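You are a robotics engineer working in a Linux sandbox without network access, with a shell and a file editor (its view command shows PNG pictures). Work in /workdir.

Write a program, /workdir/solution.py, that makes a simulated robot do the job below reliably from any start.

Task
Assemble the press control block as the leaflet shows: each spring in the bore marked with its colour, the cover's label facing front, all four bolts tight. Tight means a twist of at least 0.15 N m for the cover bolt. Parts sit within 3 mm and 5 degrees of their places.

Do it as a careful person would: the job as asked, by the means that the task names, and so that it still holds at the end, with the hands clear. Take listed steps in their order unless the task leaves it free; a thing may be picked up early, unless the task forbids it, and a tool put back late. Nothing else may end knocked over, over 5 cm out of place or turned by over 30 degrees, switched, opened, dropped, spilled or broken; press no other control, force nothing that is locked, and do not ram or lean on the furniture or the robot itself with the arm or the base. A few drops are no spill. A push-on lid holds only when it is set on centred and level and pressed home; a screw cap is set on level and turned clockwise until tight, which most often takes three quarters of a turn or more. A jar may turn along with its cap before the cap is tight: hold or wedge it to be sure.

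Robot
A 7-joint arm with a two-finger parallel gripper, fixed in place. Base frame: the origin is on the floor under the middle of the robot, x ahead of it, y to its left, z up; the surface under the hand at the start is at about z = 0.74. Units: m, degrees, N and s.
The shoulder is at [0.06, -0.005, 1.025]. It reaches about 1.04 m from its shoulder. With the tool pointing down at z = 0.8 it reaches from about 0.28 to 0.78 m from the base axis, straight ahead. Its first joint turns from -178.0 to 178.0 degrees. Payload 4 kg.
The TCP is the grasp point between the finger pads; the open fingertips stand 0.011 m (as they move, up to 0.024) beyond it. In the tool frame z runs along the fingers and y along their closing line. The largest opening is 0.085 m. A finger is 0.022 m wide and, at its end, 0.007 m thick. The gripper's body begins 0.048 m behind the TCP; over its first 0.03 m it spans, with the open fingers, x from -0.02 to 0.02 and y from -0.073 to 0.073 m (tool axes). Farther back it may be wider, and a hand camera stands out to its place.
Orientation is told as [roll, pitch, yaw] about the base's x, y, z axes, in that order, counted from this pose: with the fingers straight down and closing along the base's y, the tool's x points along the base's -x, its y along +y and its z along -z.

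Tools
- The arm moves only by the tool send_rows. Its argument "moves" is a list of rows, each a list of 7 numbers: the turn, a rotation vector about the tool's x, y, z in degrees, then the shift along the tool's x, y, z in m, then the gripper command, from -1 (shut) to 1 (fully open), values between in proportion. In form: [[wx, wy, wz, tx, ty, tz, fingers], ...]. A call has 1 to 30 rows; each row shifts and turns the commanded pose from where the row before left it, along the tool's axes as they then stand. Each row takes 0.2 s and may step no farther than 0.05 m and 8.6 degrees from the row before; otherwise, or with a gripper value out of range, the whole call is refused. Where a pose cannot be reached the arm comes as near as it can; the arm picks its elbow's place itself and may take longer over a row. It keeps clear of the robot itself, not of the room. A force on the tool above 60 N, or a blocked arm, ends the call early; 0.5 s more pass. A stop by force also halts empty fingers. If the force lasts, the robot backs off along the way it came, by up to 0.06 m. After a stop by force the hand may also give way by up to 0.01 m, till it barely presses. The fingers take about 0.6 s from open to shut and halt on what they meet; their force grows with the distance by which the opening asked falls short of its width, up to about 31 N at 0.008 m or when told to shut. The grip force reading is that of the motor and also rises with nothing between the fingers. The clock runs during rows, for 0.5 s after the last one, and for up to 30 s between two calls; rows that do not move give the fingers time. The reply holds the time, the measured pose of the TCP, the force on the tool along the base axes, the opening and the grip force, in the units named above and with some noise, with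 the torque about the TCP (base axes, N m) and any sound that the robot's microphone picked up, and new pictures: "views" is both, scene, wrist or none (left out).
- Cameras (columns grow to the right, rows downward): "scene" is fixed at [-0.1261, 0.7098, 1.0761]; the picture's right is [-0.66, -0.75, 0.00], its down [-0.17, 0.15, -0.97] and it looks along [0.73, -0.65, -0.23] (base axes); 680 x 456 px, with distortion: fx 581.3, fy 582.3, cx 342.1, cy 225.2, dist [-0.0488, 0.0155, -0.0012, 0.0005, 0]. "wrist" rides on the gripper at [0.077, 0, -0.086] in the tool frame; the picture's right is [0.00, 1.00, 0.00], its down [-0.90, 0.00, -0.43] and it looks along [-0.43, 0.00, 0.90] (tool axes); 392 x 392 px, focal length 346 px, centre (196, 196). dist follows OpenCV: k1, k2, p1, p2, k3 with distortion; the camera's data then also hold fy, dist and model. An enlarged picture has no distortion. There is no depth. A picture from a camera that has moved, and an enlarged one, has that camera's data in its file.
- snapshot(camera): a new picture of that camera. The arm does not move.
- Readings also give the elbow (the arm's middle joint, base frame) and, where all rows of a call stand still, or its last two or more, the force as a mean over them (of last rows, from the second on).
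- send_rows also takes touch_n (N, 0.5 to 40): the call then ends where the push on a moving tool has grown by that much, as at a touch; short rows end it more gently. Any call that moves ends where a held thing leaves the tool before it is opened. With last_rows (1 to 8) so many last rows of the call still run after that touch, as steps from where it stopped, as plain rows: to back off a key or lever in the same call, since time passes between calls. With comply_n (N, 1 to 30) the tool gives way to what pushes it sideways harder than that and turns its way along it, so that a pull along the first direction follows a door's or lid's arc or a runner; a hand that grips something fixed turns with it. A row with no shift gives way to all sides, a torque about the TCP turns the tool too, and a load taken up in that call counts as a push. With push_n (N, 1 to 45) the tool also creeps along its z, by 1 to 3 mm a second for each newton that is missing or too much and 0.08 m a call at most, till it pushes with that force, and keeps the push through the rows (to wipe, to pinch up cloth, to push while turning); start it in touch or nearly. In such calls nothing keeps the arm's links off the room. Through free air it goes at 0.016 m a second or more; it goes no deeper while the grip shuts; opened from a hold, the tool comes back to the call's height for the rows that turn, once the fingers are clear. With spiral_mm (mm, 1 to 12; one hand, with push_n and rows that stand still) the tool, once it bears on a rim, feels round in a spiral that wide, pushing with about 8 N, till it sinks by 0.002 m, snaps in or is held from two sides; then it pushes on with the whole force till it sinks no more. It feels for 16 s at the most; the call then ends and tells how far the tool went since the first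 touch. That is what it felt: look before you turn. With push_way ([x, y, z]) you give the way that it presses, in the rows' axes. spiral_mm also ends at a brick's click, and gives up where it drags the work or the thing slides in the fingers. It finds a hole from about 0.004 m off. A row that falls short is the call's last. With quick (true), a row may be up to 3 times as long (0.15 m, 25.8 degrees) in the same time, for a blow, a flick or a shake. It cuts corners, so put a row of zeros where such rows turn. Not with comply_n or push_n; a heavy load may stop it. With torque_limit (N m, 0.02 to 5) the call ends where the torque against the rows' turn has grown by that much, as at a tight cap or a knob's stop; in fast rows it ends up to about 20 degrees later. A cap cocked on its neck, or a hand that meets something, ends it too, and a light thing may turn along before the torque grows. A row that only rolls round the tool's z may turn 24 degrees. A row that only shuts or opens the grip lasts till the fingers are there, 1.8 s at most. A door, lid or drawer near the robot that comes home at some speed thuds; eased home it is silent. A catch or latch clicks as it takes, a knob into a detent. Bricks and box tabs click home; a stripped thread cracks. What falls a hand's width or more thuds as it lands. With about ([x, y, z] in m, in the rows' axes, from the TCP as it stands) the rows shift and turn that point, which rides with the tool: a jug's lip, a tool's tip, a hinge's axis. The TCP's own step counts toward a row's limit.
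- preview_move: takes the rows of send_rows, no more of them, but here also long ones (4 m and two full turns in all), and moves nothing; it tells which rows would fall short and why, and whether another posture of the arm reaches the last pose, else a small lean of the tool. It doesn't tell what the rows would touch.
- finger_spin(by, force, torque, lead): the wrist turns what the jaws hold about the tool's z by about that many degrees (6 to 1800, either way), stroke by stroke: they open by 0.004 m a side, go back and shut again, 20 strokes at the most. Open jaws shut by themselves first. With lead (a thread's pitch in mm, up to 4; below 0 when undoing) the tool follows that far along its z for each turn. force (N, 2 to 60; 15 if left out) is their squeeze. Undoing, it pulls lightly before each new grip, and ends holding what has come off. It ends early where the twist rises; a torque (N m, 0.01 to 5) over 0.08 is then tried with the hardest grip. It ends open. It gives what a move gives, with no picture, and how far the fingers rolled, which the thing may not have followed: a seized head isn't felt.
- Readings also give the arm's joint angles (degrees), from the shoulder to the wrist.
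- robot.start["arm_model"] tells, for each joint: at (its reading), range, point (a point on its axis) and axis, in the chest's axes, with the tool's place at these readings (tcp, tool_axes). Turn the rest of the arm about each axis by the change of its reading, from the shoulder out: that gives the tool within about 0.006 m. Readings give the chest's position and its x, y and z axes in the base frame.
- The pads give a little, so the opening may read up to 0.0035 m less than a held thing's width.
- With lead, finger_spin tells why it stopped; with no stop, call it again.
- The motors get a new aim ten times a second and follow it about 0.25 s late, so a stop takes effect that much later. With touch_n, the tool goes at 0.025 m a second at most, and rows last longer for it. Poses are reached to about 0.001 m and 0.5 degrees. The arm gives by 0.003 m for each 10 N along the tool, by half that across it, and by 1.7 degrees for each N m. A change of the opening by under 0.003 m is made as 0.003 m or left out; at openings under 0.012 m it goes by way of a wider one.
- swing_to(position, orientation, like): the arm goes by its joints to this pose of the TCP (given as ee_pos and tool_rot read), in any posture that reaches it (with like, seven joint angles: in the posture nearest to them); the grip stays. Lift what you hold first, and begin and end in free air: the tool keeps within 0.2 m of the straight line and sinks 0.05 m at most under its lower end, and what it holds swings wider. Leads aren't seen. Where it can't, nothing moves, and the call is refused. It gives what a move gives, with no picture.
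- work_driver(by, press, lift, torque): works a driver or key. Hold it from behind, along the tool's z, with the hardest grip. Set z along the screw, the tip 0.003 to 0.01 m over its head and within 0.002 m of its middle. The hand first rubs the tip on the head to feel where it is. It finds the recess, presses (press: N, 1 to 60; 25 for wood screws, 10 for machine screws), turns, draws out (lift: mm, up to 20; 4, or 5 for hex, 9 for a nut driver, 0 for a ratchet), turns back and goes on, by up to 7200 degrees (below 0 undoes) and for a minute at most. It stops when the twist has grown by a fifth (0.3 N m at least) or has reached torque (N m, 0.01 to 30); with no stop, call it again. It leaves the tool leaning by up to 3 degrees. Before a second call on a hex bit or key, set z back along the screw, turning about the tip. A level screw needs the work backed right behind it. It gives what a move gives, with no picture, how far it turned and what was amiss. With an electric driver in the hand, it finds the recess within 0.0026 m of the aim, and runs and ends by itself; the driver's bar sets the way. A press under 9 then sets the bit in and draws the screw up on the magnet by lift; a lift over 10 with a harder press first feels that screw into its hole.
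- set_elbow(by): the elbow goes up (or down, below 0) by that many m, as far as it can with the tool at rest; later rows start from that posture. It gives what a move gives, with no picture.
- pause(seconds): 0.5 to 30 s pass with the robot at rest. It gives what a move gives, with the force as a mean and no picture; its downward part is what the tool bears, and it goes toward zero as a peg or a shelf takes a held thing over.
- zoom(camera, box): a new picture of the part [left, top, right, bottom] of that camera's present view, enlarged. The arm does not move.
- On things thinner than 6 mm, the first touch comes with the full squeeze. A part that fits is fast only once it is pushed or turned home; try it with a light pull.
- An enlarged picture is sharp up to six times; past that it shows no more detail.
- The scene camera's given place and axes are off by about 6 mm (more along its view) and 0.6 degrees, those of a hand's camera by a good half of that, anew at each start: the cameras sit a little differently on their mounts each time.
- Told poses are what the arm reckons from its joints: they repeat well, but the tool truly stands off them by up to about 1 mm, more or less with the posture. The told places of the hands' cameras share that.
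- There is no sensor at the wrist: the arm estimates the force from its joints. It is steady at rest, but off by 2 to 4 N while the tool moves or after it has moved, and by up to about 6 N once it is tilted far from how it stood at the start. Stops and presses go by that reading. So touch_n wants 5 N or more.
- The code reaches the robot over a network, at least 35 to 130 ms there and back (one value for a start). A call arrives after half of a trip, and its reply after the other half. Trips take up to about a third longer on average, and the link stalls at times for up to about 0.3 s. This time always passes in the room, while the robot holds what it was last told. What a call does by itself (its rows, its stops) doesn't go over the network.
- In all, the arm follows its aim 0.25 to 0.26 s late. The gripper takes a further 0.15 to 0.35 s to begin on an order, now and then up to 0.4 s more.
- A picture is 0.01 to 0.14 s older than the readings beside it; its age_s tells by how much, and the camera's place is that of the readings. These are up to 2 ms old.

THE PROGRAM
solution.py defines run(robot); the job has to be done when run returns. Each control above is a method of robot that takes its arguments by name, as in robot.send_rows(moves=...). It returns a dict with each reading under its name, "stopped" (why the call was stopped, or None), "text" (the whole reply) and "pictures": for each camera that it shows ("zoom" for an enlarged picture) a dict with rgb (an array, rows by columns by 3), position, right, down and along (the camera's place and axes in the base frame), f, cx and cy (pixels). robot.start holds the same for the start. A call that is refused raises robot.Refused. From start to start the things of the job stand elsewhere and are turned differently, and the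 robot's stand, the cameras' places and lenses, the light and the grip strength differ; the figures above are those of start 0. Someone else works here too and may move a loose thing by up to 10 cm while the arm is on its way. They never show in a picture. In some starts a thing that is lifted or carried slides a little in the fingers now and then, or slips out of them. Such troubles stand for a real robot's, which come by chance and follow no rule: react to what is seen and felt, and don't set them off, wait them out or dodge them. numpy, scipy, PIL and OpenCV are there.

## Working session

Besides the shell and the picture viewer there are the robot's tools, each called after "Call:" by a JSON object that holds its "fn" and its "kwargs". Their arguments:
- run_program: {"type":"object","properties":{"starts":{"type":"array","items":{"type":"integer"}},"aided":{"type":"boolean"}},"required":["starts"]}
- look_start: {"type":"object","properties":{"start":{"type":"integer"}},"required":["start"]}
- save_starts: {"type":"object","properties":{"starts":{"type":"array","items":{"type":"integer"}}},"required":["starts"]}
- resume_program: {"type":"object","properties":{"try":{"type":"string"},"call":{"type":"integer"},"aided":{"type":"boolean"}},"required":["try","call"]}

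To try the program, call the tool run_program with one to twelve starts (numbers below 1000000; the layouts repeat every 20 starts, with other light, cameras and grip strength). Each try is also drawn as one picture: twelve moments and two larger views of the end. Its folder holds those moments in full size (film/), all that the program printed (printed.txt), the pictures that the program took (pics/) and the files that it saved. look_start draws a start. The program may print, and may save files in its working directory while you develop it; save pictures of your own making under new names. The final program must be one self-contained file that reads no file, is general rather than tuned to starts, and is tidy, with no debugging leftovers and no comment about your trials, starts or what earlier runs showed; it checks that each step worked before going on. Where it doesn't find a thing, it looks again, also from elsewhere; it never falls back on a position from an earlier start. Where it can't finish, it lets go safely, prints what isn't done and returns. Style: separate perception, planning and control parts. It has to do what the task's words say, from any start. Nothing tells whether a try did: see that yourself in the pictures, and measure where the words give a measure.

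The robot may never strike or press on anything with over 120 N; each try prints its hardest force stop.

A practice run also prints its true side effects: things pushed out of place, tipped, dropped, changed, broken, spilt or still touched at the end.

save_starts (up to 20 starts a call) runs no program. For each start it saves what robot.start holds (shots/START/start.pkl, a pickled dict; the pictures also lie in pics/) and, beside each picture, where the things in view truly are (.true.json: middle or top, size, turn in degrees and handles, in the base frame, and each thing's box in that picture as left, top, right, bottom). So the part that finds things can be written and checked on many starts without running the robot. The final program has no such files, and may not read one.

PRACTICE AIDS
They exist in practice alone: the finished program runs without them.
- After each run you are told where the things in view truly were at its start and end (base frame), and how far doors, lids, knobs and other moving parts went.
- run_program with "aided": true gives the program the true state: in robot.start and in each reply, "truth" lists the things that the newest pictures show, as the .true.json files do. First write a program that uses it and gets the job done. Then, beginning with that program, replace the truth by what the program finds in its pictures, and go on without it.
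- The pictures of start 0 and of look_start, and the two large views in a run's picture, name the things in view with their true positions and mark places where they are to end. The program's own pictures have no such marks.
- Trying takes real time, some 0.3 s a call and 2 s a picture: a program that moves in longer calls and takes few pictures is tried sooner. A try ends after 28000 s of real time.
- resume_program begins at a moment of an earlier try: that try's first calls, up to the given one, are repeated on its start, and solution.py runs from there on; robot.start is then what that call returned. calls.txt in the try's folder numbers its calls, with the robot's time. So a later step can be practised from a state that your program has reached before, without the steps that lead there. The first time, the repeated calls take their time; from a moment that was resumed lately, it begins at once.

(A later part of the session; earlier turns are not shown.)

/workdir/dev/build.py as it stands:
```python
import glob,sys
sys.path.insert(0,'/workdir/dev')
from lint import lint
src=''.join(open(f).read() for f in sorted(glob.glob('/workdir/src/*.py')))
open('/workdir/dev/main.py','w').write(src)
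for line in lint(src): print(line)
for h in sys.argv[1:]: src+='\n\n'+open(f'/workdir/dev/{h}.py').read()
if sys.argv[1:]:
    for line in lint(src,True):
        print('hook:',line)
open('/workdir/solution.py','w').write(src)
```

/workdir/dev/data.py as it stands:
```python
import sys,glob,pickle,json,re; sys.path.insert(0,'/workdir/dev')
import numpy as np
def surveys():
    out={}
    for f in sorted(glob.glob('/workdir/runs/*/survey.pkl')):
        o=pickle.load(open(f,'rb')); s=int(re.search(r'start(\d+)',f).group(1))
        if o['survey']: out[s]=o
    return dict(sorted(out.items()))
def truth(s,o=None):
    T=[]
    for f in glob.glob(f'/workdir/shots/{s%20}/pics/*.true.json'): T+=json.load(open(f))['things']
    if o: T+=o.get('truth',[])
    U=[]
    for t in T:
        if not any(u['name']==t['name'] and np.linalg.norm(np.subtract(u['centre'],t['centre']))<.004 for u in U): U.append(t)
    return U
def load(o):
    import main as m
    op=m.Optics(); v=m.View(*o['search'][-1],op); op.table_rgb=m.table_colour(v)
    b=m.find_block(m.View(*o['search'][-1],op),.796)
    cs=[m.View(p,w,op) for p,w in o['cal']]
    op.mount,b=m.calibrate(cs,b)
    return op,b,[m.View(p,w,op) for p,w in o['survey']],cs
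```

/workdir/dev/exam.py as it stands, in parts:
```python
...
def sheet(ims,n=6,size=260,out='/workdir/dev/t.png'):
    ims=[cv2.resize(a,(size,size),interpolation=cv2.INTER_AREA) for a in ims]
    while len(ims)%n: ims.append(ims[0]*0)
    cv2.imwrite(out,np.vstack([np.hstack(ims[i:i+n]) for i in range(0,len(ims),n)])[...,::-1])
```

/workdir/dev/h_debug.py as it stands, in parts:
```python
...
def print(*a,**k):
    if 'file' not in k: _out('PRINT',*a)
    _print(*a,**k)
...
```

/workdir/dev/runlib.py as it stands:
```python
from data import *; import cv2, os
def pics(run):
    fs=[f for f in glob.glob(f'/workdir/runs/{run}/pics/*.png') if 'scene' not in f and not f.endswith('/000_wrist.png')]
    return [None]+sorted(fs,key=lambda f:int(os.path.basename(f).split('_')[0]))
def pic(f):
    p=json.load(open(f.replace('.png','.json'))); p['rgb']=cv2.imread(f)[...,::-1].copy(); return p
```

Call:
{"fn": "run_program", "kwargs": {"starts": [100,101,102,103,104,105,106,107,108,109,110,111]}}

```text
start 100: the program ran to its end; ended at 1079 s after 763 calls; force stops 0; side effects: none; picture: runs/040_start100/film.png
truly, at the start (base frame, m): valve cage middle [0.666, 0.271, 0.767], turned -66.0 degrees; hollow poppet middle [0.434, 0.325, 0.767], turned -10.0 degrees; green poppet spring middle [0.605, 0.335, 0.766], turned -90.0 degrees; valve cage middle [0.682, 0.334, 0.767], turned 115.0 degrees; hollow poppet middle [0.68, 0.412, 0.767], turned -100.0 degrees; red poppet spring middle [0.605, 0.427, 0.766], turned -90.0 degrees; valve cage middle [0.359, 0.377, 0.767], turned 57.0 degrees; hollow poppet middle [0.453, 0.199, 0.767], turned -92.0 degrees; blue poppet spring middle [0.605, 0.381, 0.766], turned -90.0 degrees; dowel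 pin middle [0.717, 0.024, 0.755], turned -172.0 degrees; dowel pin middle [0.711, -0.098, 0.755], turned -154.0 degrees; brass orifice middle [0.513, 0.109, 0.752], turned 154.0 degrees; blue control cover middle [0.492, -0.079, 0.756], turned 47.0 degrees; cover bolt middle [0.625, -0.16, 0.771], turned -90.0 degrees; cover bolt middle [0.625, -0.202, 0.771], turned -90.0 degrees; cover bolt middle [0.625, -0.244, 0.771], turned -90.0 degrees
truly, at the end (base frame, m): blue control cover middle [0.58, 0.15, 0.812], turned -90.0 degrees; cover bolt middle [0.598, 0.068, 0.809], turned -10.0 degrees; cover bolt middle [0.562, 0.232, 0.809], turned 15.0 degrees; cover bolt middle [0.562, 0.068, 0.809], turned 39.0 degrees; cover bolt middle [0.598, 0.232, 0.809], turned 46.0 degrees; steel press block middle [0.58, 0.15, 0.768], turned -90.0 degrees; press control leaflet middle [0.862, 0.281, 0.873], turned -89.0 degrees; red hex key middle [0.535, -0.26, 0.785], turned -90.0 degrees
cage in the green bore: the cage is not where it was
The block is assembled.
sim 1079 real 1270 pics 104

start 101: the program ran to its end; ended at 1074 s after 751 calls; force stops 0; side effects: none; picture: runs/040_start101/film.png
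truly, at the start (base frame, m): valve cage middle [0.397, 0.27, 0.767], turned 119.0 degrees; hollow poppet middle [0.44, 0.363, 0.767], turned 18.0 degrees; green poppet spring middle [0.659, 0.174, 0.759], turned -38.0 degrees; valve cage middle [0.469, 0.131, 0.767], turned 98.0 degrees; hollow poppet middle [0.493, 0.377, 0.767], turned -101.0 degrees; red poppet spring middle [0.605, 0.327, 0.766], turned -90.0 degrees; valve cage middle [0.537, 0.235, 0.767], turned -142.0 degrees; hollow poppet middle [0.84, 0.381, 0.767], turned -127.0 degrees; blue poppet spring middle [0.605, 0.281, 0.766], turned -90.0 degrees; dowel pin middle [0.458, -0.204, 0.755], turned 56.0 degrees; blue control cover middle [0.553, -0.216, 0.756], turned -82.0 degrees; cover bolt middle [0.625, -0.26, 0.771], turned -90.0 degrees; cover bolt middle [0.625, -0.302, 0.771], turned -90.0 degrees; cover bolt middle [0.625, -0.344, 0.771], turned -90.0 degrees; cover bolt middle [0.625, -0.386, 0.771], turned -90.0 degrees
truly, at the end (base frame, m): blue control cover middle [0.579, 0.05, 0.812], turned -90.0 degrees; cover bolt middle [0.562, -0.032, 0.809], turned -154.0 degrees; cover bolt middle [0.598, -0.032, 0.809], turned 154.0 degrees; cover bolt middle [0.562, 0.132, 0.809], turned 34.0 degrees; cover bolt middle [0.598, 0.132, 0.809], turned 44.0 degrees; steel press block middle [0.58, 0.05, 0.768], turned -90.0 degrees; press control leaflet middle [0.838, -0.014, 0.873], turned -103.0 degrees; red hex key middle [0.535, -0.36, 0.785], turned -90.0 degrees
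The block is assembled.
sim 1074 real 1399 pics 83

start 102: the program ran to its end; ended at 1004 s after 656 calls; force stops 0; side effects: none; picture: runs/040_start102/film.png
truly, at the start (base frame, m): valve cage middle [0.662, 0.38, 0.767], turned -160.0 degrees; hollow poppet middle [0.612, 0.465, 0.767], turned 168.0 degrees; green poppet spring middle [0.504, 0.05, 0.759], turned -29.0 degrees; valve cage middle [0.692, 0.162, 0.767], turned 121.0 degrees; hollow poppet middle [0.502, 0.215, 0.767], turned -71.0 degrees; red poppet spring middle [0.605, 0.227, 0.766], turned -90.0 degrees; valve cage middle [0.452, 0.123, 0.767], turned 153.0 degrees; hollow poppet middle [0.486, -0.058, 0.767], turned 174.0 degrees; blue poppet spring middle [0.605, 0.181, 0.766], turned -90.0 degrees; dowel pin middle [0.692, -0.344, 0.755], turned -160.0 degrees; dowel pin middle [0.708, -0.425, 0.755], turned -169.0 degrees; brass orifice middle [0.467, -0.138, 0.752], turned 141.0 degrees; blue control cover middle [0.457, -0.315, 0.756], turned -125.0 degrees; cover bolt middle [0.625, -0.36, 0.771], turned -90.0 degrees; cover bolt middle [0.625, -0.402, 0.771], turned -90.0 degrees; cover bolt middle [0.625, -0.444, 0.771], turned -90.0 degrees
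truly, at the end (base frame, m): blue control cover middle [0.58, -0.05, 0.812], turned -90.0 degrees; cover bolt middle [0.562, -0.132, 0.809], turned -116.0 degrees; cover bolt middle [0.598, 0.032, 0.809], turned 41.0 degrees; cover bolt middle [0.562, 0.032, 0.809], turned 43.0 degrees; cover bolt middle [0.598, -0.132, 0.809], turned -154.0 degrees; steel press block middle [0.58, -0.05, 0.768], turned -90.0 degrees; press control leaflet middle [0.891, -0.047, 0.873], turned -105.0 degrees; red hex key middle [0.535, -0.46, 0.785], turned -90.0 degrees
The block is assembled.
sim 1004 real 1294 pics 81

start 103: the program ran to its end; ended at 1078 s after 722 calls; force stops 0; side effects: none; picture: runs/040_start103/film.png
truly, at the start (base frame, m): valve cage middle [0.402, 0.187, 0.767], turned -72.0 degrees; hollow poppet middle [0.733, 0.233, 0.767], turned -101.0 degrees; green poppet spring middle [0.605, 0.235, 0.766], turned -90.0 degrees; valve cage middle [0.769, 0.317, 0.767], turned 27.0 degrees; hollow poppet middle [0.786, 0.233, 0.767], turned -49.0 degrees; red poppet spring middle [0.605, 0.327, 0.766], turned -90.0 degrees; valve cage middle [0.686, 0.146, 0.767], turned 9.0 degrees; hollow poppet middle [0.494, 0.233, 0.767], turned 70.0 degrees; blue poppet spring middle [0.605, 0.281, 0.766], turned -90.0 degrees; dowel pin middle [0.504, 0.041, 0.755], turned 61.0 degrees; dowel pin middle [0.653, -0.074, 0.755], turned -93.0 degrees; brass orifice middle [0.679, -0.065, 0.752], turned 62.0 degrees; blue control cover middle [0.438, -0.072, 0.756], turned -81.0 degrees; cover bolt middle [0.625, -0.26, 0.771], turned -90.0 degrees; cover bolt middle [0.625, -0.302, 0.771], turned -90.0 degrees; cover bolt middle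 [0.625, -0.344, 0.771], turned -90.0 degrees
truly, at the end (base frame, m): blue control cover middle [0.58, 0.05, 0.812], turned -90.0 degrees; cover bolt middle [0.598, -0.032, 0.809], turned 179.0 degrees; cover bolt middle [0.562, 0.132, 0.809], turned 44.0 degrees; cover bolt middle [0.562, -0.032, 0.809], turned -139.0 degrees; cover bolt middle [0.598, 0.132, 0.809], turned 34.0 degrees; steel press block middle [0.58, 0.05, 0.768], turned -90.0 degrees; press control leaflet middle [0.899, -0.045, 0.873], turned -95.0 degrees; red hex key middle [0.535, -0.36, 0.785], turned -90.0 degrees
The block is assembled.
sim 1078 real 1372 pics 84

start 104: the program ran to its end; ended at 1025 s after 689 calls; force stops 0; side effects: none; picture: runs/040_start104/film.png
truly, at the start (base frame, m): valve cage middle [0.576, 0.399, 0.767], turned 100.0 degrees; hollow poppet middle [0.718, 0.225, 0.767], turned 0.0 degrees; green poppet spring middle [0.655, 0.285, 0.766], turned -90.0 degrees; valve cage middle [0.763, 0.167, 0.767], turned -109.0 degrees; hollow poppet middle [0.434, 0.207, 0.767], turned 50.0 degrees; red poppet spring middle [0.655, 0.377, 0.766], turned -90.0 degrees; valve cage middle [0.805, 0.391, 0.767], turned -85.0 degrees; hollow poppet middle [0.746, 0.113, 0.767], turned -20.0 degrees; blue poppet spring middle [0.655, 0.331, 0.766], turned -90.0 degrees; dowel pin middle [0.485, -0.132, 0.755], turned 161.0 degrees; dowel pin middle [0.77, -0.204, 0.755], turned -71.0 degrees; brass orifice middle [0.708, 0.12, 0.752], turned 136.0 degrees; blue control cover middle [0.602, -0.117, 0.756], turned -103.0 degrees; cover bolt middle [0.675, -0.21, 0.771], turned -90.0 degrees; cover bolt middle [0.675, -0.252, 0.771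], turned -90.0 degrees; cover bolt middle [0.675, -0.294, 0.771], turned -90.0 degrees
truly, at the end (base frame, m): blue control cover middle [0.63, 0.101, 0.812], turned -90.0 degrees; cover bolt middle [0.612, 0.018, 0.809], turned -132.0 degrees; cover bolt middle [0.648, 0.182, 0.809], turned 59.0 degrees; cover bolt middle [0.612, 0.182, 0.809], turned 58.0 degrees; cover bolt middle [0.648, 0.018, 0.809], turned -108.0 degrees; steel press block middle [0.63, 0.1, 0.768], turned -90.0 degrees; red hex key middle [0.585, -0.31, 0.785], turned -90.0 degrees
The block is assembled.
sim 1025 real 1300 pics 81

start 105: the program ran to its end; ended at 1040 s after 697 calls; force stops 0; side effects: none; picture: runs/040_start105/film.png
truly, at the start (base frame, m): valve cage middle [0.687, 0.406, 0.767], turned -149.0 degrees; hollow poppet middle [0.544, 0.595, 0.767], turned -139.0 degrees; green poppet spring middle [0.538, 0.254, 0.759], turned -110.0 degrees; valve cage middle [0.512, 0.523, 0.767], turned -61.0 degrees; hollow poppet middle [0.443, 0.126, 0.767], turned 120.0 degrees; red poppet spring middle [0.605, 0.377, 0.766], turned -90.0 degrees; valve cage middle [0.674, 0.284, 0.767], turned -93.0 degrees; hollow poppet middle [0.768, 0.463, 0.767], turned -158.0 degrees; blue poppet spring middle [0.605, 0.331, 0.766], turned -90.0 degrees; dowel pin middle [0.65, 0.002, 0.755], turned -107.0 degrees; dowel pin middle [0.613, -0.05, 0.755], turned -60.0 degrees; brass orifice middle [0.638, -0.377, 0.752], turned 131.0 degrees; blue control cover middle [0.438, -0.046, 0.756], turned -123.0 degrees; cover bolt middle [0.625, -0.21, 0.771], turned -90.0 degrees; cover bolt middle [0.625, -0.252, 0.771], turned -90.0 degrees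; cover bolt middle [0.625, -0.294, 0.771], turned -90.0 degrees
truly, at the end (base frame, m): blue control cover middle [0.579, 0.1, 0.812], turned -90.0 degrees; cover bolt middle [0.598, 0.018, 0.809], turned 157.0 degrees; cover bolt middle [0.562, 0.182, 0.809], turned 48.0 degrees; cover bolt middle [0.562, 0.018, 0.809], turned -144.0 degrees; cover bolt middle [0.598, 0.182, 0.809], turned 34.0 degrees; steel press block middle [0.58, 0.1, 0.768], turned -90.0 degrees; press control leaflet middle [0.853, 0.14, 0.873], turned -78.0 degrees; red hex key middle [0.535, -0.31, 0.785], turned -90.0 degrees
The block is assembled.
sim 1040 real 1333 pics 81

start 106: the program ran to its end; ended at 972 s after 674 calls; force stops 0; side effects: none; picture: runs/040_start106/film.png
truly, at the start (base frame, m): valve cage middle [0.407, 0.229, 0.767], turned 117.0 degrees; hollow poppet middle [0.499, 0.453, 0.767], turned 177.0 degrees; green poppet spring middle [0.67, 0.181, 0.759], turned -107.0 degrees; valve cage middle [0.38, 0.425, 0.767], turned -97.0 degrees; hollow poppet middle [0.558, 0.258, 0.767], turned 51.0 degrees; red poppet spring middle [0.605, 0.327, 0.766], turned -90.0 degrees; valve cage middle [0.683, 0.286, 0.767], turned -138.0 degrees; hollow poppet middle [0.654, 0.517, 0.767], turned 85.0 degrees; blue poppet spring middle [0.605, 0.281, 0.766], turned -90.0 degrees; dowel pin middle [0.721, -0.32, 0.755], turned -54.0 degrees; dowel pin middle [0.67, 0.149, 0.755], turned 125.0 degrees; brass orifice middle [0.682, -0.037, 0.752], turned 113.0 degrees; blue control cover middle [0.516, -0.163, 0.756], turned 95.0 degrees; cover bolt middle [0.625, -0.26, 0.771], turned -90.0 degrees; cover bolt middle [0.625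, -0.302, 0.771], turned -90.0 degrees; cover bolt middle [0.625, -0.344, 0.771], turned -90.0 degrees
truly, at the end (base frame, m): blue control cover middle [0.579, 0.05, 0.812], turned -91.0 degrees; cover bolt middle [0.598, -0.032, 0.809], turned -175.0 degrees; cover bolt middle [0.562, 0.132, 0.809], turned 32.0 degrees; cover bolt middle [0.562, -0.032, 0.809], turned -128.0 degrees; cover bolt middle [0.598, 0.132, 0.809], turned 43.0 degrees; steel press block middle [0.58, 0.05, 0.768], turned -90.0 degrees; press control leaflet middle [0.867, 0.178, 0.873], turned -80.0 degrees; red hex key middle [0.535, -0.36, 0.785], turned -90.0 degrees
The block is assembled.
sim 972 real 1175 pics 81

start 107: the program ran to its end; ended at 1113 s after 756 calls; force stops 0; side effects: none; picture: runs/040_start107/film.png
truly, at the start (base frame, m): valve cage middle [0.451, 0.154, 0.767], turned 176.0 degrees; hollow poppet middle [0.445, 0.226, 0.767], turned -38.0 degrees; green poppet spring middle [0.605, 0.285, 0.766], turned -90.0 degrees; valve cage middle [0.685, 0.273, 0.767], turned 15.0 degrees; hollow poppet middle [0.692, 0.215, 0.767], turned 8.0 degrees; red poppet spring middle [0.605, 0.377, 0.766], turned -90.0 degrees; valve cage middle [0.447, 0.298, 0.767], turned 36.0 degrees; hollow poppet middle [0.674, 0.115, 0.767], turned -88.0 degrees; blue poppet spring middle [0.605, 0.331, 0.766], turned -90.0 degrees; dowel pin middle [0.476, -0.084, 0.755], turned 34.0 degrees; dowel pin middle [0.452, -0.015, 0.755], turned 103.0 degrees; brass orifice middle [0.651, -0.083, 0.752], turned -115.0 degrees; blue control cover middle [0.561, -0.128, 0.756], turned -93.0 degrees; cover bolt middle [0.625, -0.21, 0.771], turned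 -90.0 degrees; cover bolt middle [0.625, -0.252, 0.771], turned -90.0 degrees; cover bolt middle [0.625, -0.294, 0.771], turned -90.0 degrees
truly, at the end (base frame, m): blue control cover middle [0.581, 0.1, 0.812], turned -90.0 degrees; cover bolt middle [0.598, 0.018, 0.809], turned -176.0 degrees; cover bolt middle [0.562, 0.182, 0.809], turned 98.0 degrees; cover bolt middle [0.562, 0.018, 0.809], turned 49.0 degrees; cover bolt middle [0.598, 0.182, 0.809], turned 69.0 degrees; steel press block middle [0.58, 0.1, 0.768], turned -90.0 degrees; press control leaflet middle [0.863, 0.235, 0.873], turned -83.0 degrees; red hex key middle [0.535, -0.31, 0.785], turned -90.0 degrees
bolt 1: it slipped out of the fingers
The block is assembled.
sim 1113 real 1279 pics 101

start 108: the program ran to its end; ended at 961 s after 676 calls; force stops 0; side effects: none; picture: runs/040_start108/film.png
truly, at the start (base frame, m): valve cage middle [0.387, 0.285, 0.767], turned 139.0 degrees; hollow poppet middle [0.464, 0.42, 0.767], turned -42.0 degrees; green poppet spring middle [0.605, 0.335, 0.766], turned -90.0 degrees; valve cage middle [0.742, 0.383, 0.767], turned 144.0 degrees; hollow poppet middle [0.743, 0.452, 0.767], turned 40.0 degrees; red poppet spring middle [0.605, 0.427, 0.766], turned -90.0 degrees; valve cage middle [0.481, 0.24, 0.767], turned 133.0 degrees; hollow poppet middle [0.378, 0.419, 0.767], turned -22.0 degrees; blue poppet spring middle [0.605, 0.381, 0.766], turned -90.0 degrees; dowel pin middle [0.6, 0.009, 0.755], turned -46.0 degrees; dowel pin middle [0.474, -0.027, 0.755], turned 169.0 degrees; brass orifice middle [0.488, -0.082, 0.752], turned -172.0 degrees; blue control cover middle [0.559, -0.113,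 0.756], turned -83.0 degrees; cover bolt middle [0.625, -0.16, 0.771], turned -90.0 degrees; cover bolt middle [0.625, -0.202, 0.771], turned -90.0 degrees; cover bolt middle [0.625, -0.244, 0.771], turned -90.0 degrees
truly, at the end (base frame, m): blue control cover middle [0.58, 0.15, 0.812], turned -90.0 degrees; cover bolt middle [0.598, 0.068, 0.809], turned 52.0 degrees; cover bolt middle [0.562, 0.232, 0.809], turned 96.0 degrees; cover bolt middle [0.562, 0.068, 0.809], turned 57.0 degrees; cover bolt middle [0.598, 0.232, 0.809], turned 61.0 degrees; press control leaflet middle [0.769, 0.028, 0.873], turned -96.0 degrees; steel press block middle [0.58, 0.15, 0.768], turned -90.0 degrees; red hex key middle [0.535, -0.26, 0.785], turned -90.0 degrees
The block is assembled.
sim 961 real 1209 pics 83

start 109: the program ran to its end; ended at 1128 s after 751 calls; force stops 0; side effects: none; picture: runs/040_start109/film.png
truly, at the start (base frame, m): valve cage middle [0.511, 0.368, 0.767], turned -15.0 degrees; hollow poppet middle [0.859, 0.316, 0.767], turned 68.0 degrees; green poppet spring middle [0.66, 0.148, 0.759], turned 67.0 degrees; valve cage middle [0.51, 0.0, 0.767], turned -27.0 degrees; hollow poppet middle [0.624, 0.182, 0.767], turned 76.0 degrees; red poppet spring middle [0.655, 0.277, 0.766], turned -90.0 degrees; valve cage middle [0.756, 0.13, 0.767], turned 7.0 degrees; hollow poppet middle [0.391, 0.138, 0.767], turned -83.0 degrees; blue poppet spring middle [0.655, 0.231, 0.766], turned -90.0 degrees; dowel pin middle [0.727, -0.046, 0.755], turned 55.0 degrees; dowel pin middle [0.766, -0.46, 0.755], turned -121.0 degrees; brass orifice middle [0.764, 0.016, 0.752], turned -36.0 degrees; blue control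 cover middle [0.467, -0.134, 0.756], turned -123.0 degrees; cover bolt middle [0.675, -0.31, 0.771], turned -90.0 degrees; cover bolt middle [0.675, -0.352, 0.771], turned -90.0 degrees; cover bolt middle [0.675, -0.394, 0.771], turned -90.0 degrees
truly, at the end (base frame, m): blue control cover middle [0.63, 0.0, 0.812], turned -90.0 degrees; cover bolt middle [0.648, 0.082, 0.809], turned 42.0 degrees; cover bolt middle [0.612, -0.082, 0.809], turned -128.0 degrees; cover bolt middle [0.612, 0.082, 0.809], turned 56.0 degrees; cover bolt middle [0.648, -0.082, 0.809], turned -150.0 degrees; steel press block middle [0.63, 0.0, 0.768], turned -90.0 degrees; press control leaflet middle [0.949, -0.032, 0.873], turned -106.0 degrees; red hex key middle [0.585, -0.41, 0.785], turned -90.0 degrees
blue spring: it slipped out of the fingers
The block is assembled.
sim 1128 real 1280 pics 104

start 110: the program ran to its end; ended at 1110 s after 737 calls; force stops 0; side effects: none; picture: runs/040_start110/film.png
truly, at the start (base frame, m): valve cage middle [0.498, 0.19, 0.767], turned -52.0 degrees; hollow poppet middle [0.568, 0.539, 0.767], turned -42.0 degrees; green poppet spring middle [0.684, 0.178, 0.759], turned -160.0 degrees; valve cage middle [0.444, 0.356, 0.767], turned 46.0 degrees; hollow poppet middle [0.48, 0.083, 0.767], turned 124.0 degrees; red poppet spring middle [0.605, 0.327, 0.766], turned -90.0 degrees; valve cage middle [0.705, 0.321, 0.767], turned 6.0 degrees; hollow poppet middle [0.388, 0.324, 0.767], turned 2.0 degrees; blue poppet spring middle [0.605, 0.281, 0.766], turned -90.0 degrees; dowel pin middle [0.47, -0.08, 0.755], turned 89.0 degrees; dowel pin middle [0.709, -0.163, 0.755], turned -70.0 degrees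; brass orifice middle [0.493, 0.008, 0.752], turned -127.0 degrees; blue control cover middle [0.505, -0.213, 0.756], turned 61.0 degrees; cover bolt middle [0.625, -0.26, 0.771], turned -90.0 degrees; cover bolt middle [0.625, -0.302, 0.771], turned -90.0 degrees; cover bolt middle [0.625, -0.344, 0.771], turned -90.0 degrees
truly, at the end (base frame, m): blue control cover middle [0.58, 0.05, 0.812], turned -90.0 degrees; cover bolt middle [0.598, -0.032, 0.809], turned -169.0 degrees; cover bolt middle [0.562, 0.132, 0.809], turned 36.0 degrees; cover bolt middle [0.562, -0.032, 0.809], turned -146.0 degrees; cover bolt middle [0.598, 0.132, 0.809], turned 28.0 degrees; steel press block middle [0.58, 0.05, 0.768], turned -90.0 degrees; press control leaflet middle [0.872, 0.144, 0.873], turned -86.0 degrees; red hex key middle [0.535, -0.36, 0.785], turned -90.0 degrees
The block is assembled.
sim 1110 real 1428 pics 81

start 111: the program ran to its end; ended at 869 s after 559 calls; force stops 0; side effects: none; picture: runs/040_start111/film.png
truly, at the start (base frame, m): valve cage middle [0.701, 0.081, 0.767], turned 44.0 degrees; hollow poppet middle [0.65, 0.55, 0.767], turned 5.0 degrees; green poppet spring middle [0.605, 0.285, 0.766], turned -90.0 degrees; valve cage middle [0.503, 0.128, 0.767], turned -90.0 degrees; hollow poppet middle [0.38, 0.088, 0.767], turned 11.0 degrees; red poppet spring middle [0.605, 0.377, 0.766], turned -90.0 degrees; valve cage middle [0.336, 0.206, 0.767], turned -111.0 degrees; hollow poppet middle [0.45, 0.407, 0.767], turned 91.0 degrees; blue poppet spring middle [0.605, 0.331, 0.766], turned -90.0 degrees; dowel pin middle [0.661, -0.165, 0.755], turned 74.0 degrees; dowel pin middle [0.692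, -0.074, 0.755], turned 67.0 degrees; brass orifice middle [0.71, 0.031, 0.752], turned -174.0 degrees; blue control cover middle [0.534, -0.131, 0.756], turned -109.0 degrees; cover bolt middle [0.625, -0.21, 0.771], turned -90.0 degrees; cover bolt middle [0.625, -0.252, 0.771], turned -90.0 degrees; cover bolt middle [0.625, -0.294, 0.771], turned -90.0 degrees
truly, at the end (base frame, m): valve cage middle [0.584, 0.156, 0.779], turned 125.0 degrees; hollow poppet middle [0.65, 0.55, 0.767], turned 5.0 degrees; green poppet spring middle [0.605, 0.285, 0.766], turned -90.0 degrees; valve cage middle [0.583, 0.1, 0.779], turned -24.0 degrees; hollow poppet middle [0.38, 0.088, 0.767], turned 11.0 degrees; red poppet spring middle [0.605, 0.377, 0.766], turned -90.0 degrees; valve cage middle [0.527, 0.147, 0.755], turned -1.0 degrees; hollow poppet middle [0.45, 0.407, 0.767], turned 91.0 degrees; blue poppet spring middle [0.605, 0.331, 0.766], turned -90.0 degrees; dowel pin middle [0.661, -0.165, 0.755], turned 74.0 degrees; dowel pin middle [0.692, -0.074, 0.755], turned 67.0 degrees; brass orifice middle [0.71, 0.031, 0.752], turned -174.0 degrees; blue control cover middle [0.534, -0.131, 0.756], turned -109.0 degrees; cover bolt middle [0.625, -0.21, 0.771], turned -90.0 degrees; cover bolt middle [0.625, -0.252, 0.771], turned -90.0 degrees; cover bolt middle [0.625, -0.294, 0.771], turned -90.0 degrees
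cage in the red bore: it slipped out of the fingers
cage in the red bore: the fingers did not close on it
cage in the blue bore: no cage is seen where the fingers have room
cage in the blue bore: no cage is seen where the fingers have room
cage in the blue bore: no cage is seen where the fingers have room
cage in the blue bore: no cage is seen where the fingers have room
cage in the blue bore: no cage is seen where the fingers have room
cage in the blue bore: no cage is seen where the fingers have room
cage in the blue bore: no cage is seen where the fingers have room
Not done: cage in the blue bore, poppet in the green bore, poppet in the red bore, poppet in the blue bore, green spring, red spring, blue spring, orifice, dowel 1, dowel 2, cover, bolt 1, bolt 2, bolt 3, bolt 4, tightening bolt 1, tightening bolt 2, tightening bolt 3, tightening bolt 4
sim 869 real 746 pics 199
```

```bash
cd /workdir; sed -n 1,75p runs/040_start111/trace.txt | cut -c1-220
```

```text
0 p0 STEP survey
54 p21 body cost=66.78 at=[535.03, -131.5, 758.32] angles=[161.14, -0.55, -0.77] 
54 p21 stock [('orifice', [0.71, 0.031]), ('bolt', [0.626, -0.336]), ('cage', [0.701, 0.08]), ('cage', [0.505, 0.127]), ('blue spring', [0.606, 0.33]), ('cage', [0.338, 0.205]), ('green spring', [0.606, 0.285]), ('poppet
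54 p21 STEP cage in the green bore
64 p22 locate cage share=0.81 moved=[0.16, 0.79, 0.0] painted=1.0 
64 p22 plan cage in the green bore lean=0.0 roll=0.0 top=[701.39, 80.8, 793.98] 
74 p22 took width=31.3 short=0.0 
80 p22 elbow q=[-7.7, 48.1, -47.2, 78.1, 35.6, 68.9, 43.9] to=[7.0, 40.6, -17.2, 78.8, 12.7, 62.3, 60.2] 
80 p23 HAND cage top=[580.94, 155.85, 885.35] heading=266.7 
80 p23 marks n=1.0 shift=[-0.03, 0.1, 0.0] 
88 p23 insert short=0.0 entry=36.63 force=[0.2, -0.8, -2.4] 
92 p24 seated cage share=0.83 height=-0.4 slope=2.0 
92 p24 SEAT cage top=[580.46, 156.24, 805.98] 
92 p24 STEP cage in the red bore
96 p25 locate cage share=0.85 moved=[-1.51, 0.84, 0.0] painted=1.0 
96 p25 plan cage in the red bore lean=0.0 roll=0.0 top=[336.34, 205.75, 793.98] 
104 p25 took width=31.3 short=0.0 
106 p25 STOP send_rows stopped in row 11: the held thing left the tool; the commanded pose is now the measured one [0.5657, 0.1116, 0.8894] 0.0
108 p26 seated cage share=0.16 height=1.87 slope=2.03 
108 p26 SEAT cage top=[580.63, 100.24, 805.98] 
108 p26 PRINT cage in the red bore: it slipped out of the fingers
114 p27 block moved=[0.17, -0.05, 0.0] yaw=0.03 
139 p39 body cost=65.69 at=[534.83, -131.42, 758.22] angles=[161.21, -0.38, -2.26] 
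139 p39 stock 13 [('cage', [0.505, 0.121])] 
139 p39 lead cage best=0.81 at=[504.72, 121.42, 793.98] 
139 p39 lead cage best=0.55 at=[522.5, 184.48, 755.48] 
139 p39 lead cage best=0.54 at=[521.11, 154.48, 755.48] 
152 p42 standing cage level=739.98 share=0.81 foot=0.0 look=1.0 
152 p42 standing cage level=739.98 share=0.2 foot=1.0 look=1.0 
152 p42 EXAM cage views=3.0 near=[504.72, 121.42, 793.98] mid=[503.45, 121.78, 766.98] tilt=0.0 az=0.0 
162 p45 standing cage level=739.98 share=0.83 foot=0.0 look=1.0 
162 p45 standing cage level=739.98 share=0.07 foot=1.0 look=1.0 
162 p45 EXAM cage views=3.0 near=[504.58, 127.41, 793.98] mid=[503.84, 121.9, 766.98] tilt=0.0 az=0.0 
171 p48 standing cage level=739.98 share=0.78 foot=0.0 look=1.0 
171 p48 standing cage level=739.98 share=0.08 foot=1.0 look=1.0 
171 p48 EXAM cage views=3.0 near=[504.72, 121.42, 793.98] mid=[503.82, 122.2, 766.98] tilt=0.0 az=0.0 
186 p50 elbow q=[-60.2, 61.4, -67.1, 128.6, 61.9, 5.8, 18.6] to=[-56.0, 54.1, -57.6, 128.8, -62.8, 6.4, 141.6] 
187 p51 standing cage level=739.98 share=0.03 foot=0.0 look=1.0 
187 p51 standing cage level=739.98 share=0.05 foot=1.0 look=1.0 
187 p51 free cage score=0.39 tilt=83.82 mid=[524.77, 168.02, 759.35] 
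187 p51 flat cage score=0.35 level=739.98 
187 p51 EXAM cage views=3.0 near=[522.5, 184.48, 755.48] 
200 p52 elbow q=[104.9, 59.1, 71.7, 133.0, -63.2, 7.1, -14.6] to=[100.9, 52.3, 62.7, 132.8, 50.5, 4.8, -127.6] 
213 p53 elbow q=[-64.9, 61.0, -67.2, 130.3, 62.5, 5.5, 18.6] to=[-61.9, 55.1, -59.9, 130.4, -54.3, 4.6, 134.4] 
214 p54 standing cage level=739.98 share=-0.03 foot=0.0 look=1.0 
214 p54 standing cage level=739.98 share=0.18 foot=1.0 look=1.0 
214 p54 free cage score=0.38 tilt=88.71 mid=[524.68, 168.46, 758.06] 
214 p54 flat cage score=0.36 level=739.98 
214 p54 ribs a=[0.02, 0.01, 0.07] b=[0.64, 0.46, 0.31] 
214 p54 EXAM cage views=3.0 near=[521.11, 154.48, 755.48] mid=[525.12, 168.78, 755.48] tilt=90.0 az=85.7 
214 p54 righting lean=-15.0 roll=128.03 width=55.38 down=-15.0 to=[476.94, 290.81, 765.54] 
238 p54 PRINT cage in the red bore: the fingers did not close on it
247 p55 block moved=[2.88, -0.6, 0.0] yaw=-1.28 
271 p67 body cost=64.74 at=[534.82, -131.29, 758.03] angles=[161.16, -0.3, -2.54] 
271 p67 stock 13 [('cage', [0.502, 0.111])] 
271 p67 lead cage best=0.77 at=[501.88, 110.63, 793.98] 
271 p67 lead cage best=0.57 at=[528.33, 161.14, 755.48] 
271 p67 lead cage best=0.49 at=[527.8, 132.65, 755.48] 
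284 p70 standing cage level=739.98 share=0.8 foot=0.0 look=1.0 
284 p70 standing cage level=739.98 share=0.19 foot=1.0 look=1.0 
284 p70 EXAM cage views=3.0 near=[501.88, 110.63, 793.98] mid=[500.7, 110.45, 766.98] tilt=0.0 az=0.0 
293 p73 standing cage level=739.98 share=0.78 foot=0.0 look=1.0 
293 p73 standing cage level=739.98 share=0.22 foot=1.0 look=1.0 
293 p73 EXAM cage views=3.0 near=[503.45, 121.78, 793.98] mid=[500.86, 110.33, 766.98] tilt=0.0 az=0.0 
302 p76 standing cage level=739.98 share=0.81 foot=0.0 look=1.0 
302 p76 standing cage level=739.98 share=0.16 foot=1.0 look=1.0 
302 p76 EXAM cage views=3.0 near=[501.88, 110.63, 793.98] mid=[500.83, 110.39, 766.98] tilt=0.0 az=0.0 
315 p78 elbow q=[-62.4, 59.2, -64.8, 128.7, 34.5, 3.9, 45.4] to=[-50.2, 45.0, -41.8, 129.3, -81.9, 20.8, 158.6] 
316 p79 standing cage level=739.98 share=0.02 foot=0.0 look=1.0 
316 p79 standing cage level=739.98 share=0.25 foot=1.0 look=1.0 
316 p79 free cage score=0.32 tilt=84.32 mid=[532.1, 146.76, 759.1] 
316 p79 flat cage score=0.29 level=739.98 
316 p79 EXAM cage views=3.0 near=[528.33, 161.14, 755.48] 
330 p80 elbow q=[102.4, 59.4, 72.2, 132.9, -63.5, 7.8, -14.7] to=[98.3, 52.5, 63.3, 132.7, 43.0, 4.5, -120.3] 
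341 p81 elbow q=[-68.2, 62.4, -68.1, 129.6, 60.8, 6.8, 21.0] to=[-64.3, 55.0, -59.1, 130.0, -53.2, 5.7, 133.5] 
```

View /workdir/runs/040_start111/film.png

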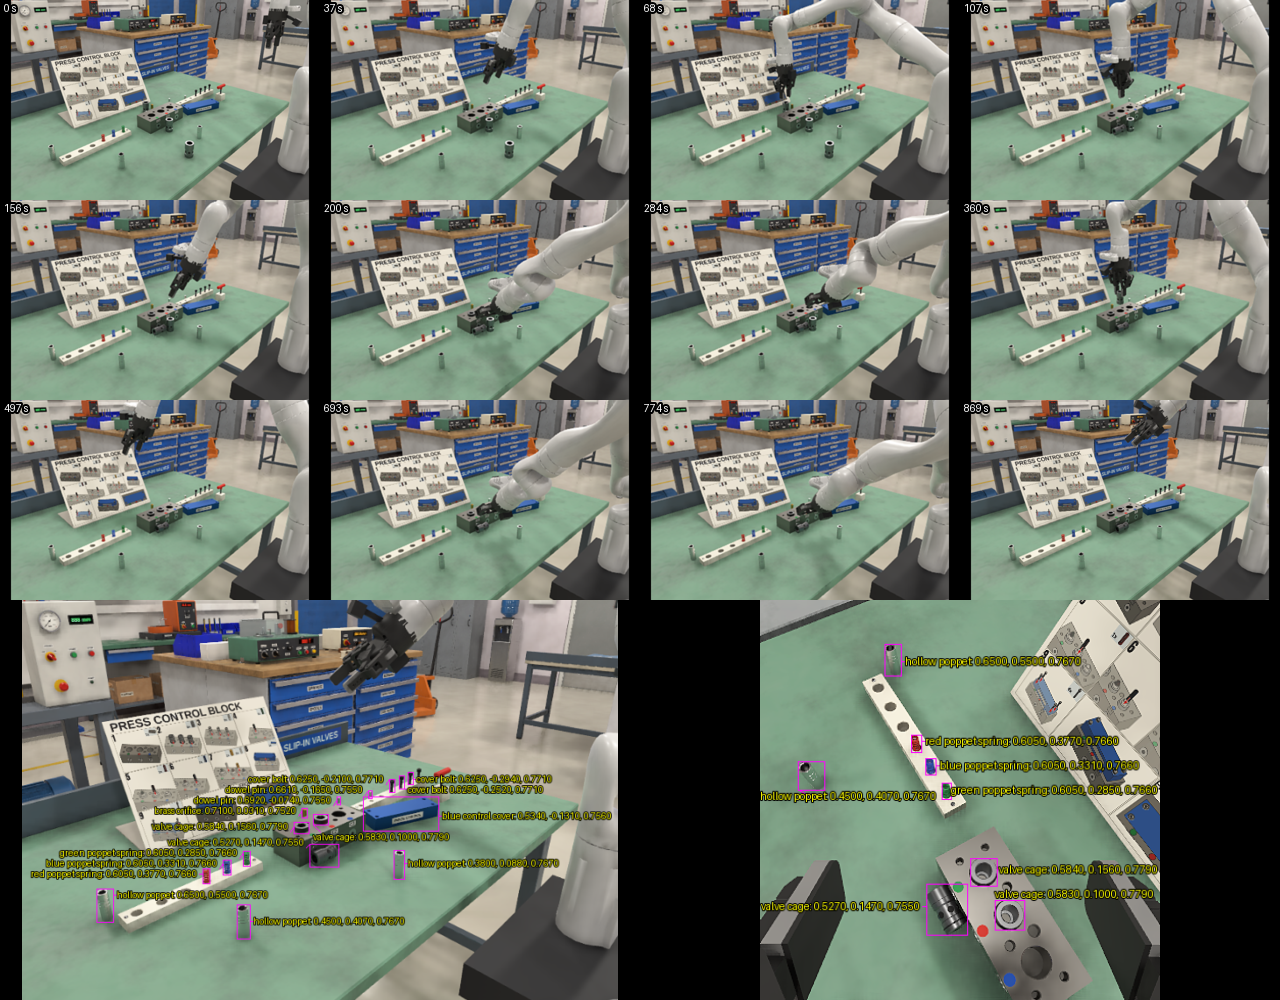

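```bash
cd /workdir; cat src/e_stray.py; cat dev/check_exam.py
```

```text
# ---- Parts that have fallen or have been moved ----

NEUTRAL_SHADE = 0.35
FLAT_BONUS = 0.06


def find_leads(chart, bench, kind, most=5):
    """Places that show the kind's look where no known thing accounts for it, the likeliest first."""
    body = bench.bodies()[-1 if bench.covered else 0]
    bases = [(0, None), (RACK_SIZES[:, 2].mean(), bench.racks),
             (body.frame.origin[2] - chart.table, [body])][:1 if kind.look == "grey" else 3]
    scores = {}
    for (base, supports), rise in product(bases, (kind.foot_radius, kind.length)):
        hiding = bench.lookalikes(kind, chart.table + base)
        score = chart.spots(kind.look, base + rise, kind.foot_radius, hiding)
        beside = np.ones_like(score)
        for solid in supports or []:
            chart.erase(beside, solid, 5 * MM)
        for solid in hiding:
            chart.erase(score, solid.footprint if solid is bench.leaflet else solid, MM)
        scores[base + rise] = score if supports is None else score * (1 - beside)
    leads = []
    while len(leads) < most:
        height = max(scores, key=lambda height: scores[height].max())
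        _, best, _, cell = cv2.minMaxLoc(scores[height])
        if best < 0.2:
            break
        leads.append(chart.place(cell, height))
        trace("lead", kind.name, best=best, at=leads[-1] * 1000)
        for score in scores.values():
            chart.erase(score, Prism(Frame(leads[-1], 0)), 0.025)
    return leads


def silhouette_probes(kind):
    """Points just inside and outside of a part's silhouette, and how much each counts.

    Each row holds the way along the axis, the way across it, the end's bulge, the way past the
    end and the weight.
    """
    half = kind.length / 2
    flanks = [(half - depth, side * (kind.radius_at(depth) + out * MM), 0, 0, weight / 16)
              for depth in np.linspace(2 * MM, kind.length - 2 * MM, 8) for side in (1, -1)
              for out, weight in ((-3.5, 0.25), (-1.3, 0.4), (1.3, -0.4), (3.5, -0.25))]
    ends = [(end * half, across * radius, end * radius, end * out * MM, weight / 6)
            for end, radius in ((1, kind.radius), (-1, kind.foot_radius)) for across in (-0.4, 0, 0.4)
            for out, weight in ((-1.6, 0.35), (1.3, -0.2), (3.5, -0.15))]
    return np.array(flanks + ends, float)


def silhouette_scores(views, images, probes, racks, middles, axes):
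    """For each placing of a part: how much more of its look lies inside its outline than around."""
    along, across, bulge, past, weight = probes.T
    spine = middles[:, None] + along[:, None] * axes[:, None]
    sunk = np.any([rack.distance(spine) < 0 for rack in racks], axis=0)
    total = 0
    for view, image in zip(views, images):
        rays = unit(middles - view.place)
        side = unit(np.cross(axes, rays) + 1e-9)
        ahead = past + bulge * np.abs(np.sum(axes * rays, axis=1, keepdims=True))
        points = spine + across[:, None] * side[:, None] + ahead[..., None] * np.cross(rays, side)[:, None]
        total += np.where(sunk, 0.4 * (weight > 0), view.sample(image, points)) @ weight
    return total / len(views)


def look_images(views, bench, kind, near):
    """How much each view shows of the kind's look, with known things of that look greyed out."""
    images = []
    for view in views:
        known = view.clear.copy()
        for solid in bench.lookalikes(kind, near[2]):
            view.blot(known, solid.corners(bench.block.table, MM))
        image = NEUTRAL_SHADE + known * (view.shade(kind.look) - NEUTRAL_SHADE)
        images.append(cv2.GaussianBlur(image, (0, 0), 0.7 * MM / view.pixel_size(near)))
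    return images


def fit_silhouette(score_of, kind, seeds, floor, flat):
    """The best-scoring part, by random search from the seeds: flat on the floor, or anyhow over it."""
    random = np.random.default_rng(0)
    middles = random.choice(seeds, 2000 if flat else 6000)
    axes = random.normal(size=middles.shape)
    lying = Part(kind, UP, turn_y(kind.lying_tilt) @ UP).resting(floor)
    for spread in 4 * MM * 0.72 ** np.arange(9):
        if flat:
            axes = unit(axes * (1, 1, 0)) * lying.axis[0] + UP * lying.axis[2]
            middles[:, 2] = lying.middle[2]
        axes = unit(axes)
        reach = kind.length / 2 * np.abs(axes[:, 2]) + kind.foot_radius * np.hypot(*axes[:, :2].T)
        scores = score_of(middles, axes) - 0.05 * np.maximum(floor - MM + reach - middles[:, 2], 0) / MM
        best = np.argsort(-scores)[:40]
        middle, axis, score = middles[best[0]], axes[best[0]], scores[best[0]]
        middles, axes = np.repeat(middles[best], 40, axis=0), np.repeat(axes[best], 40, axis=0)
        middles = middles + random.normal(0, spread, middles.shape)
        axes = axes + random.normal(0, 1.5 * spread / kind.length, axes.shape)
        axes[::4] *= -1
        middles[0], axes[0] = middle, axis
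    return score, Part(kind, middle + axis * kind.length / 2, axis)


def find_fallen(views, bench, kind, near):
    """The part that lies or leans around that place, by its silhouette; None if there is none."""
    images, table = look_images(views, bench, kind, near), bench.block.table
    ticks = np.arange(-0.036, 0.037, 2 * MM)
    grid = near + np.array(list(product(ticks, ticks, ticks)))
    grid = grid[grid[:, 2] > table + 3 * MM]
    seen = [view.sample(image, grid) for view, image in zip(views, images)]
    filled = (np.min(seen, axis=0) + np.median(seen, axis=0)) / 2
    if filled.max() < NEUTRAL_SHADE + 0.05:
        return None
    seeds = grid[filled > (NEUTRAL_SHADE + filled.max()) / 2]
    score_of = partial(silhouette_scores, views, images, silhouette_probes(kind), bench.racks)
    best, part = fit_silhouette(score_of, kind, seeds, table, flat=False)
    trace("free", kind.name, score=best, tilt=part.tilt, mid=part.middle * 1000)
    for level in bench.levels(kind, part.middle):
        score, flat = fit_silhouette(score_of, kind, seeds, level, flat=True)
        trace("flat", kind.name, score=score, level=level * 1000)
        if score + FLAT_BONUS > best:
            best, part = score + FLAT_BONUS, flat
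    return part if best > 0.42 else None


def find_standing(views, bench, kind, near):
    """The part that stands near that place on its foot or on its top, by the rings on its end."""
    best, part = SURE_FIT, None
    for level, rings in product(bench.levels(kind, near), filter(None, (kind.rings, kind.foot_rings))):
        outline = ring_outline(rings)
        rough = views[0].on_level(views[0].project(near), level + kind.length)
        end, _ = locate(views[0], outline, rough, 0.016)
        places, shares = zip(*(locate(view, outline, end, 2.5 * MM) for view in views))
        score = np.mean(shares) - 0.15 * max(np.max(np.linalg.norm(places - end, axis=1)) / MM - 1, 0)
        trace("standing", kind.name, level=level * 1000, share=score, foot=rings is not kind.rings, look=any(shows_look(view, kind, end) for view in views))
        if score > best and any(shows_look(view, kind, end) for view in views):
            best = score
            part = Part(kind, end) if rings is kind.rings else Part(kind, end - UP * kind.length, -UP)
    return part


def ribbing(view, part):
    """How sharply the flank changes along the axis where the part should have its grooves."""
    depths = np.arange(*part.kind.ribbed, 0.25 * MM)
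    side = unit(np.cross(part.axis, view.place - part.middle))
    turns = np.linspace(-0.7, 0.7, 15)[:, None]
    around = part.kind.radius * (np.cos(turns) * np.cross(side, part.axis) + np.sin(turns) * side)
    flank = part.top - depths[:, None, None] * part.axis + around
    brightness = np.log(view.sample(view.relative, flank).mean(axis=-1) + 0.05)
    return np.sort(np.abs(brightness[3:] - brightness[:-3]).mean(axis=1))[-len(depths) // 4:].mean()


def identify(views, bench, kind, near):
    """The part of this kind that the close views show near that place; None if there is none."""
    if part := find_standing(views, bench, kind, near):
        return part
    part = find_fallen(views, bench, kind, near)
    if part and kind.ribbed:
        trace("ribs", a=[ribbing(view, part) for view in views], b=[ribbing(view, part.reversed()) for view in views])
        return max(part, part.reversed(), key=lambda way: sum(ribbing(view, way) for view in views))
    return part.reversed() if part and kind.ends_alike and part.tilt > 90 else part


from exam import *
import time
log=[]
m.trace=lambda *w,**v: log.append((w[0],{k:np.round(np.array(x,float),2).tolist() for k,x in v.items()}))
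for e in exams(sys.argv[1]):
    if len(sys.argv)>2 and not re.search(sys.argv[2],e['id']+' '+e['kind']): continue
    log.clear(); t=time.time(); p=m.identify(e['V'],e['B'],e['K'],e['near']); T=e['T']
    s='%s %s'%(e['id'][4:],e['kind'])
    if p:
        s+=' tilt %.0f'%p.tilt
        if T: s+='/%s d=%s'%(T.get('tilt'),np.round((p.middle-T['centre'])*1000).astype(int).tolist())
        if 'expect' in e: s+=' dot %.2f'%(p.axis@e['expect'][1])
    else: s+=' NONE %s'%(T and T.get('tilt'))
    s+=' | st '+' '.join('%s%.2f%s'%('f'*int(v['foot']),v['share'],'' if v['look'] else 'x') for w,v in log if w=='standing')
    s+=''.join(' | %s %s'%(w,[x for k,x in v.items() if k not in('mid','level')]) for w,v in log if w!='standing')
    print(s,'%.1fs'%(time.time()-t))
```

```bash
cd /workdir/dev; cat > dbg1.py <<'E'
from runlib import *; from exam import sheet
P=pics('040_start111')
sheet([pic(P[i])['rgb'] for i in (49,50,51,52,53,54,77,78,79,80,81,82)],n=3,size=330)
E
python3 dbg1.py
```

```text
(no output)
```

View /workdir/dev/t.png

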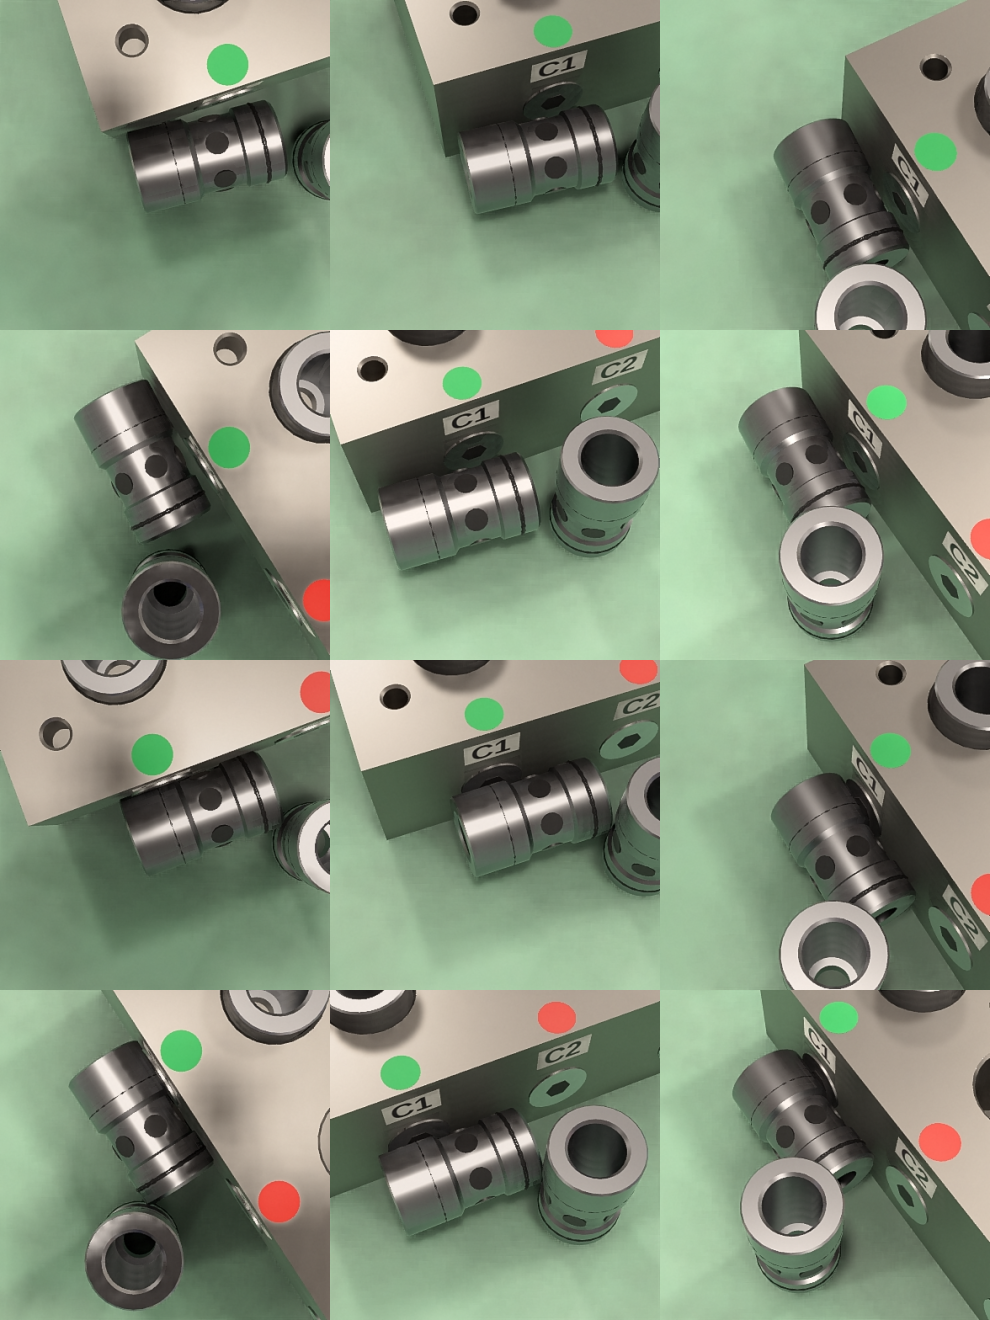

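```bash
cd /workdir; python3 dev/build.py; cd dev; ls ../runs/*/exam.pkl | wc -l; python3 - <<'E'
import pickle,glob
n=0
for f in sorted(glob.glob('/workdir/runs/*/exam.pkl')):
    e=pickle.load(open(f,'rb')); n+=len(e); print(f.split('/')[-2],len(e),end='; ')
print(n)
E
nproc; free -g | head -2
```

```text
28
022_start1 17; 022_start15 19; 022_start19 21; 022_start8 13; 024_start14 6; 024_start5 9; 027_start20 9; 035_start43 8; 035_start45 7; 036_start48 1; 036_start51 1; 036_start53 3; 036_start55 4; 036_start57 1; 037_start4 8; 037_start5 6; 038_start5 3; 038_start61 2; 038_start67 2; 038_start70 2; 039_start81 3; 039_start87 4; 039_start88 2; 039_start99 2; 040_start100 1; 040_start107 2; 040_start109 3; 040_start111 22; 181
2
               total        used        free      shared  buff/cache   available
Mem:               3           0           3           0           0           3
```

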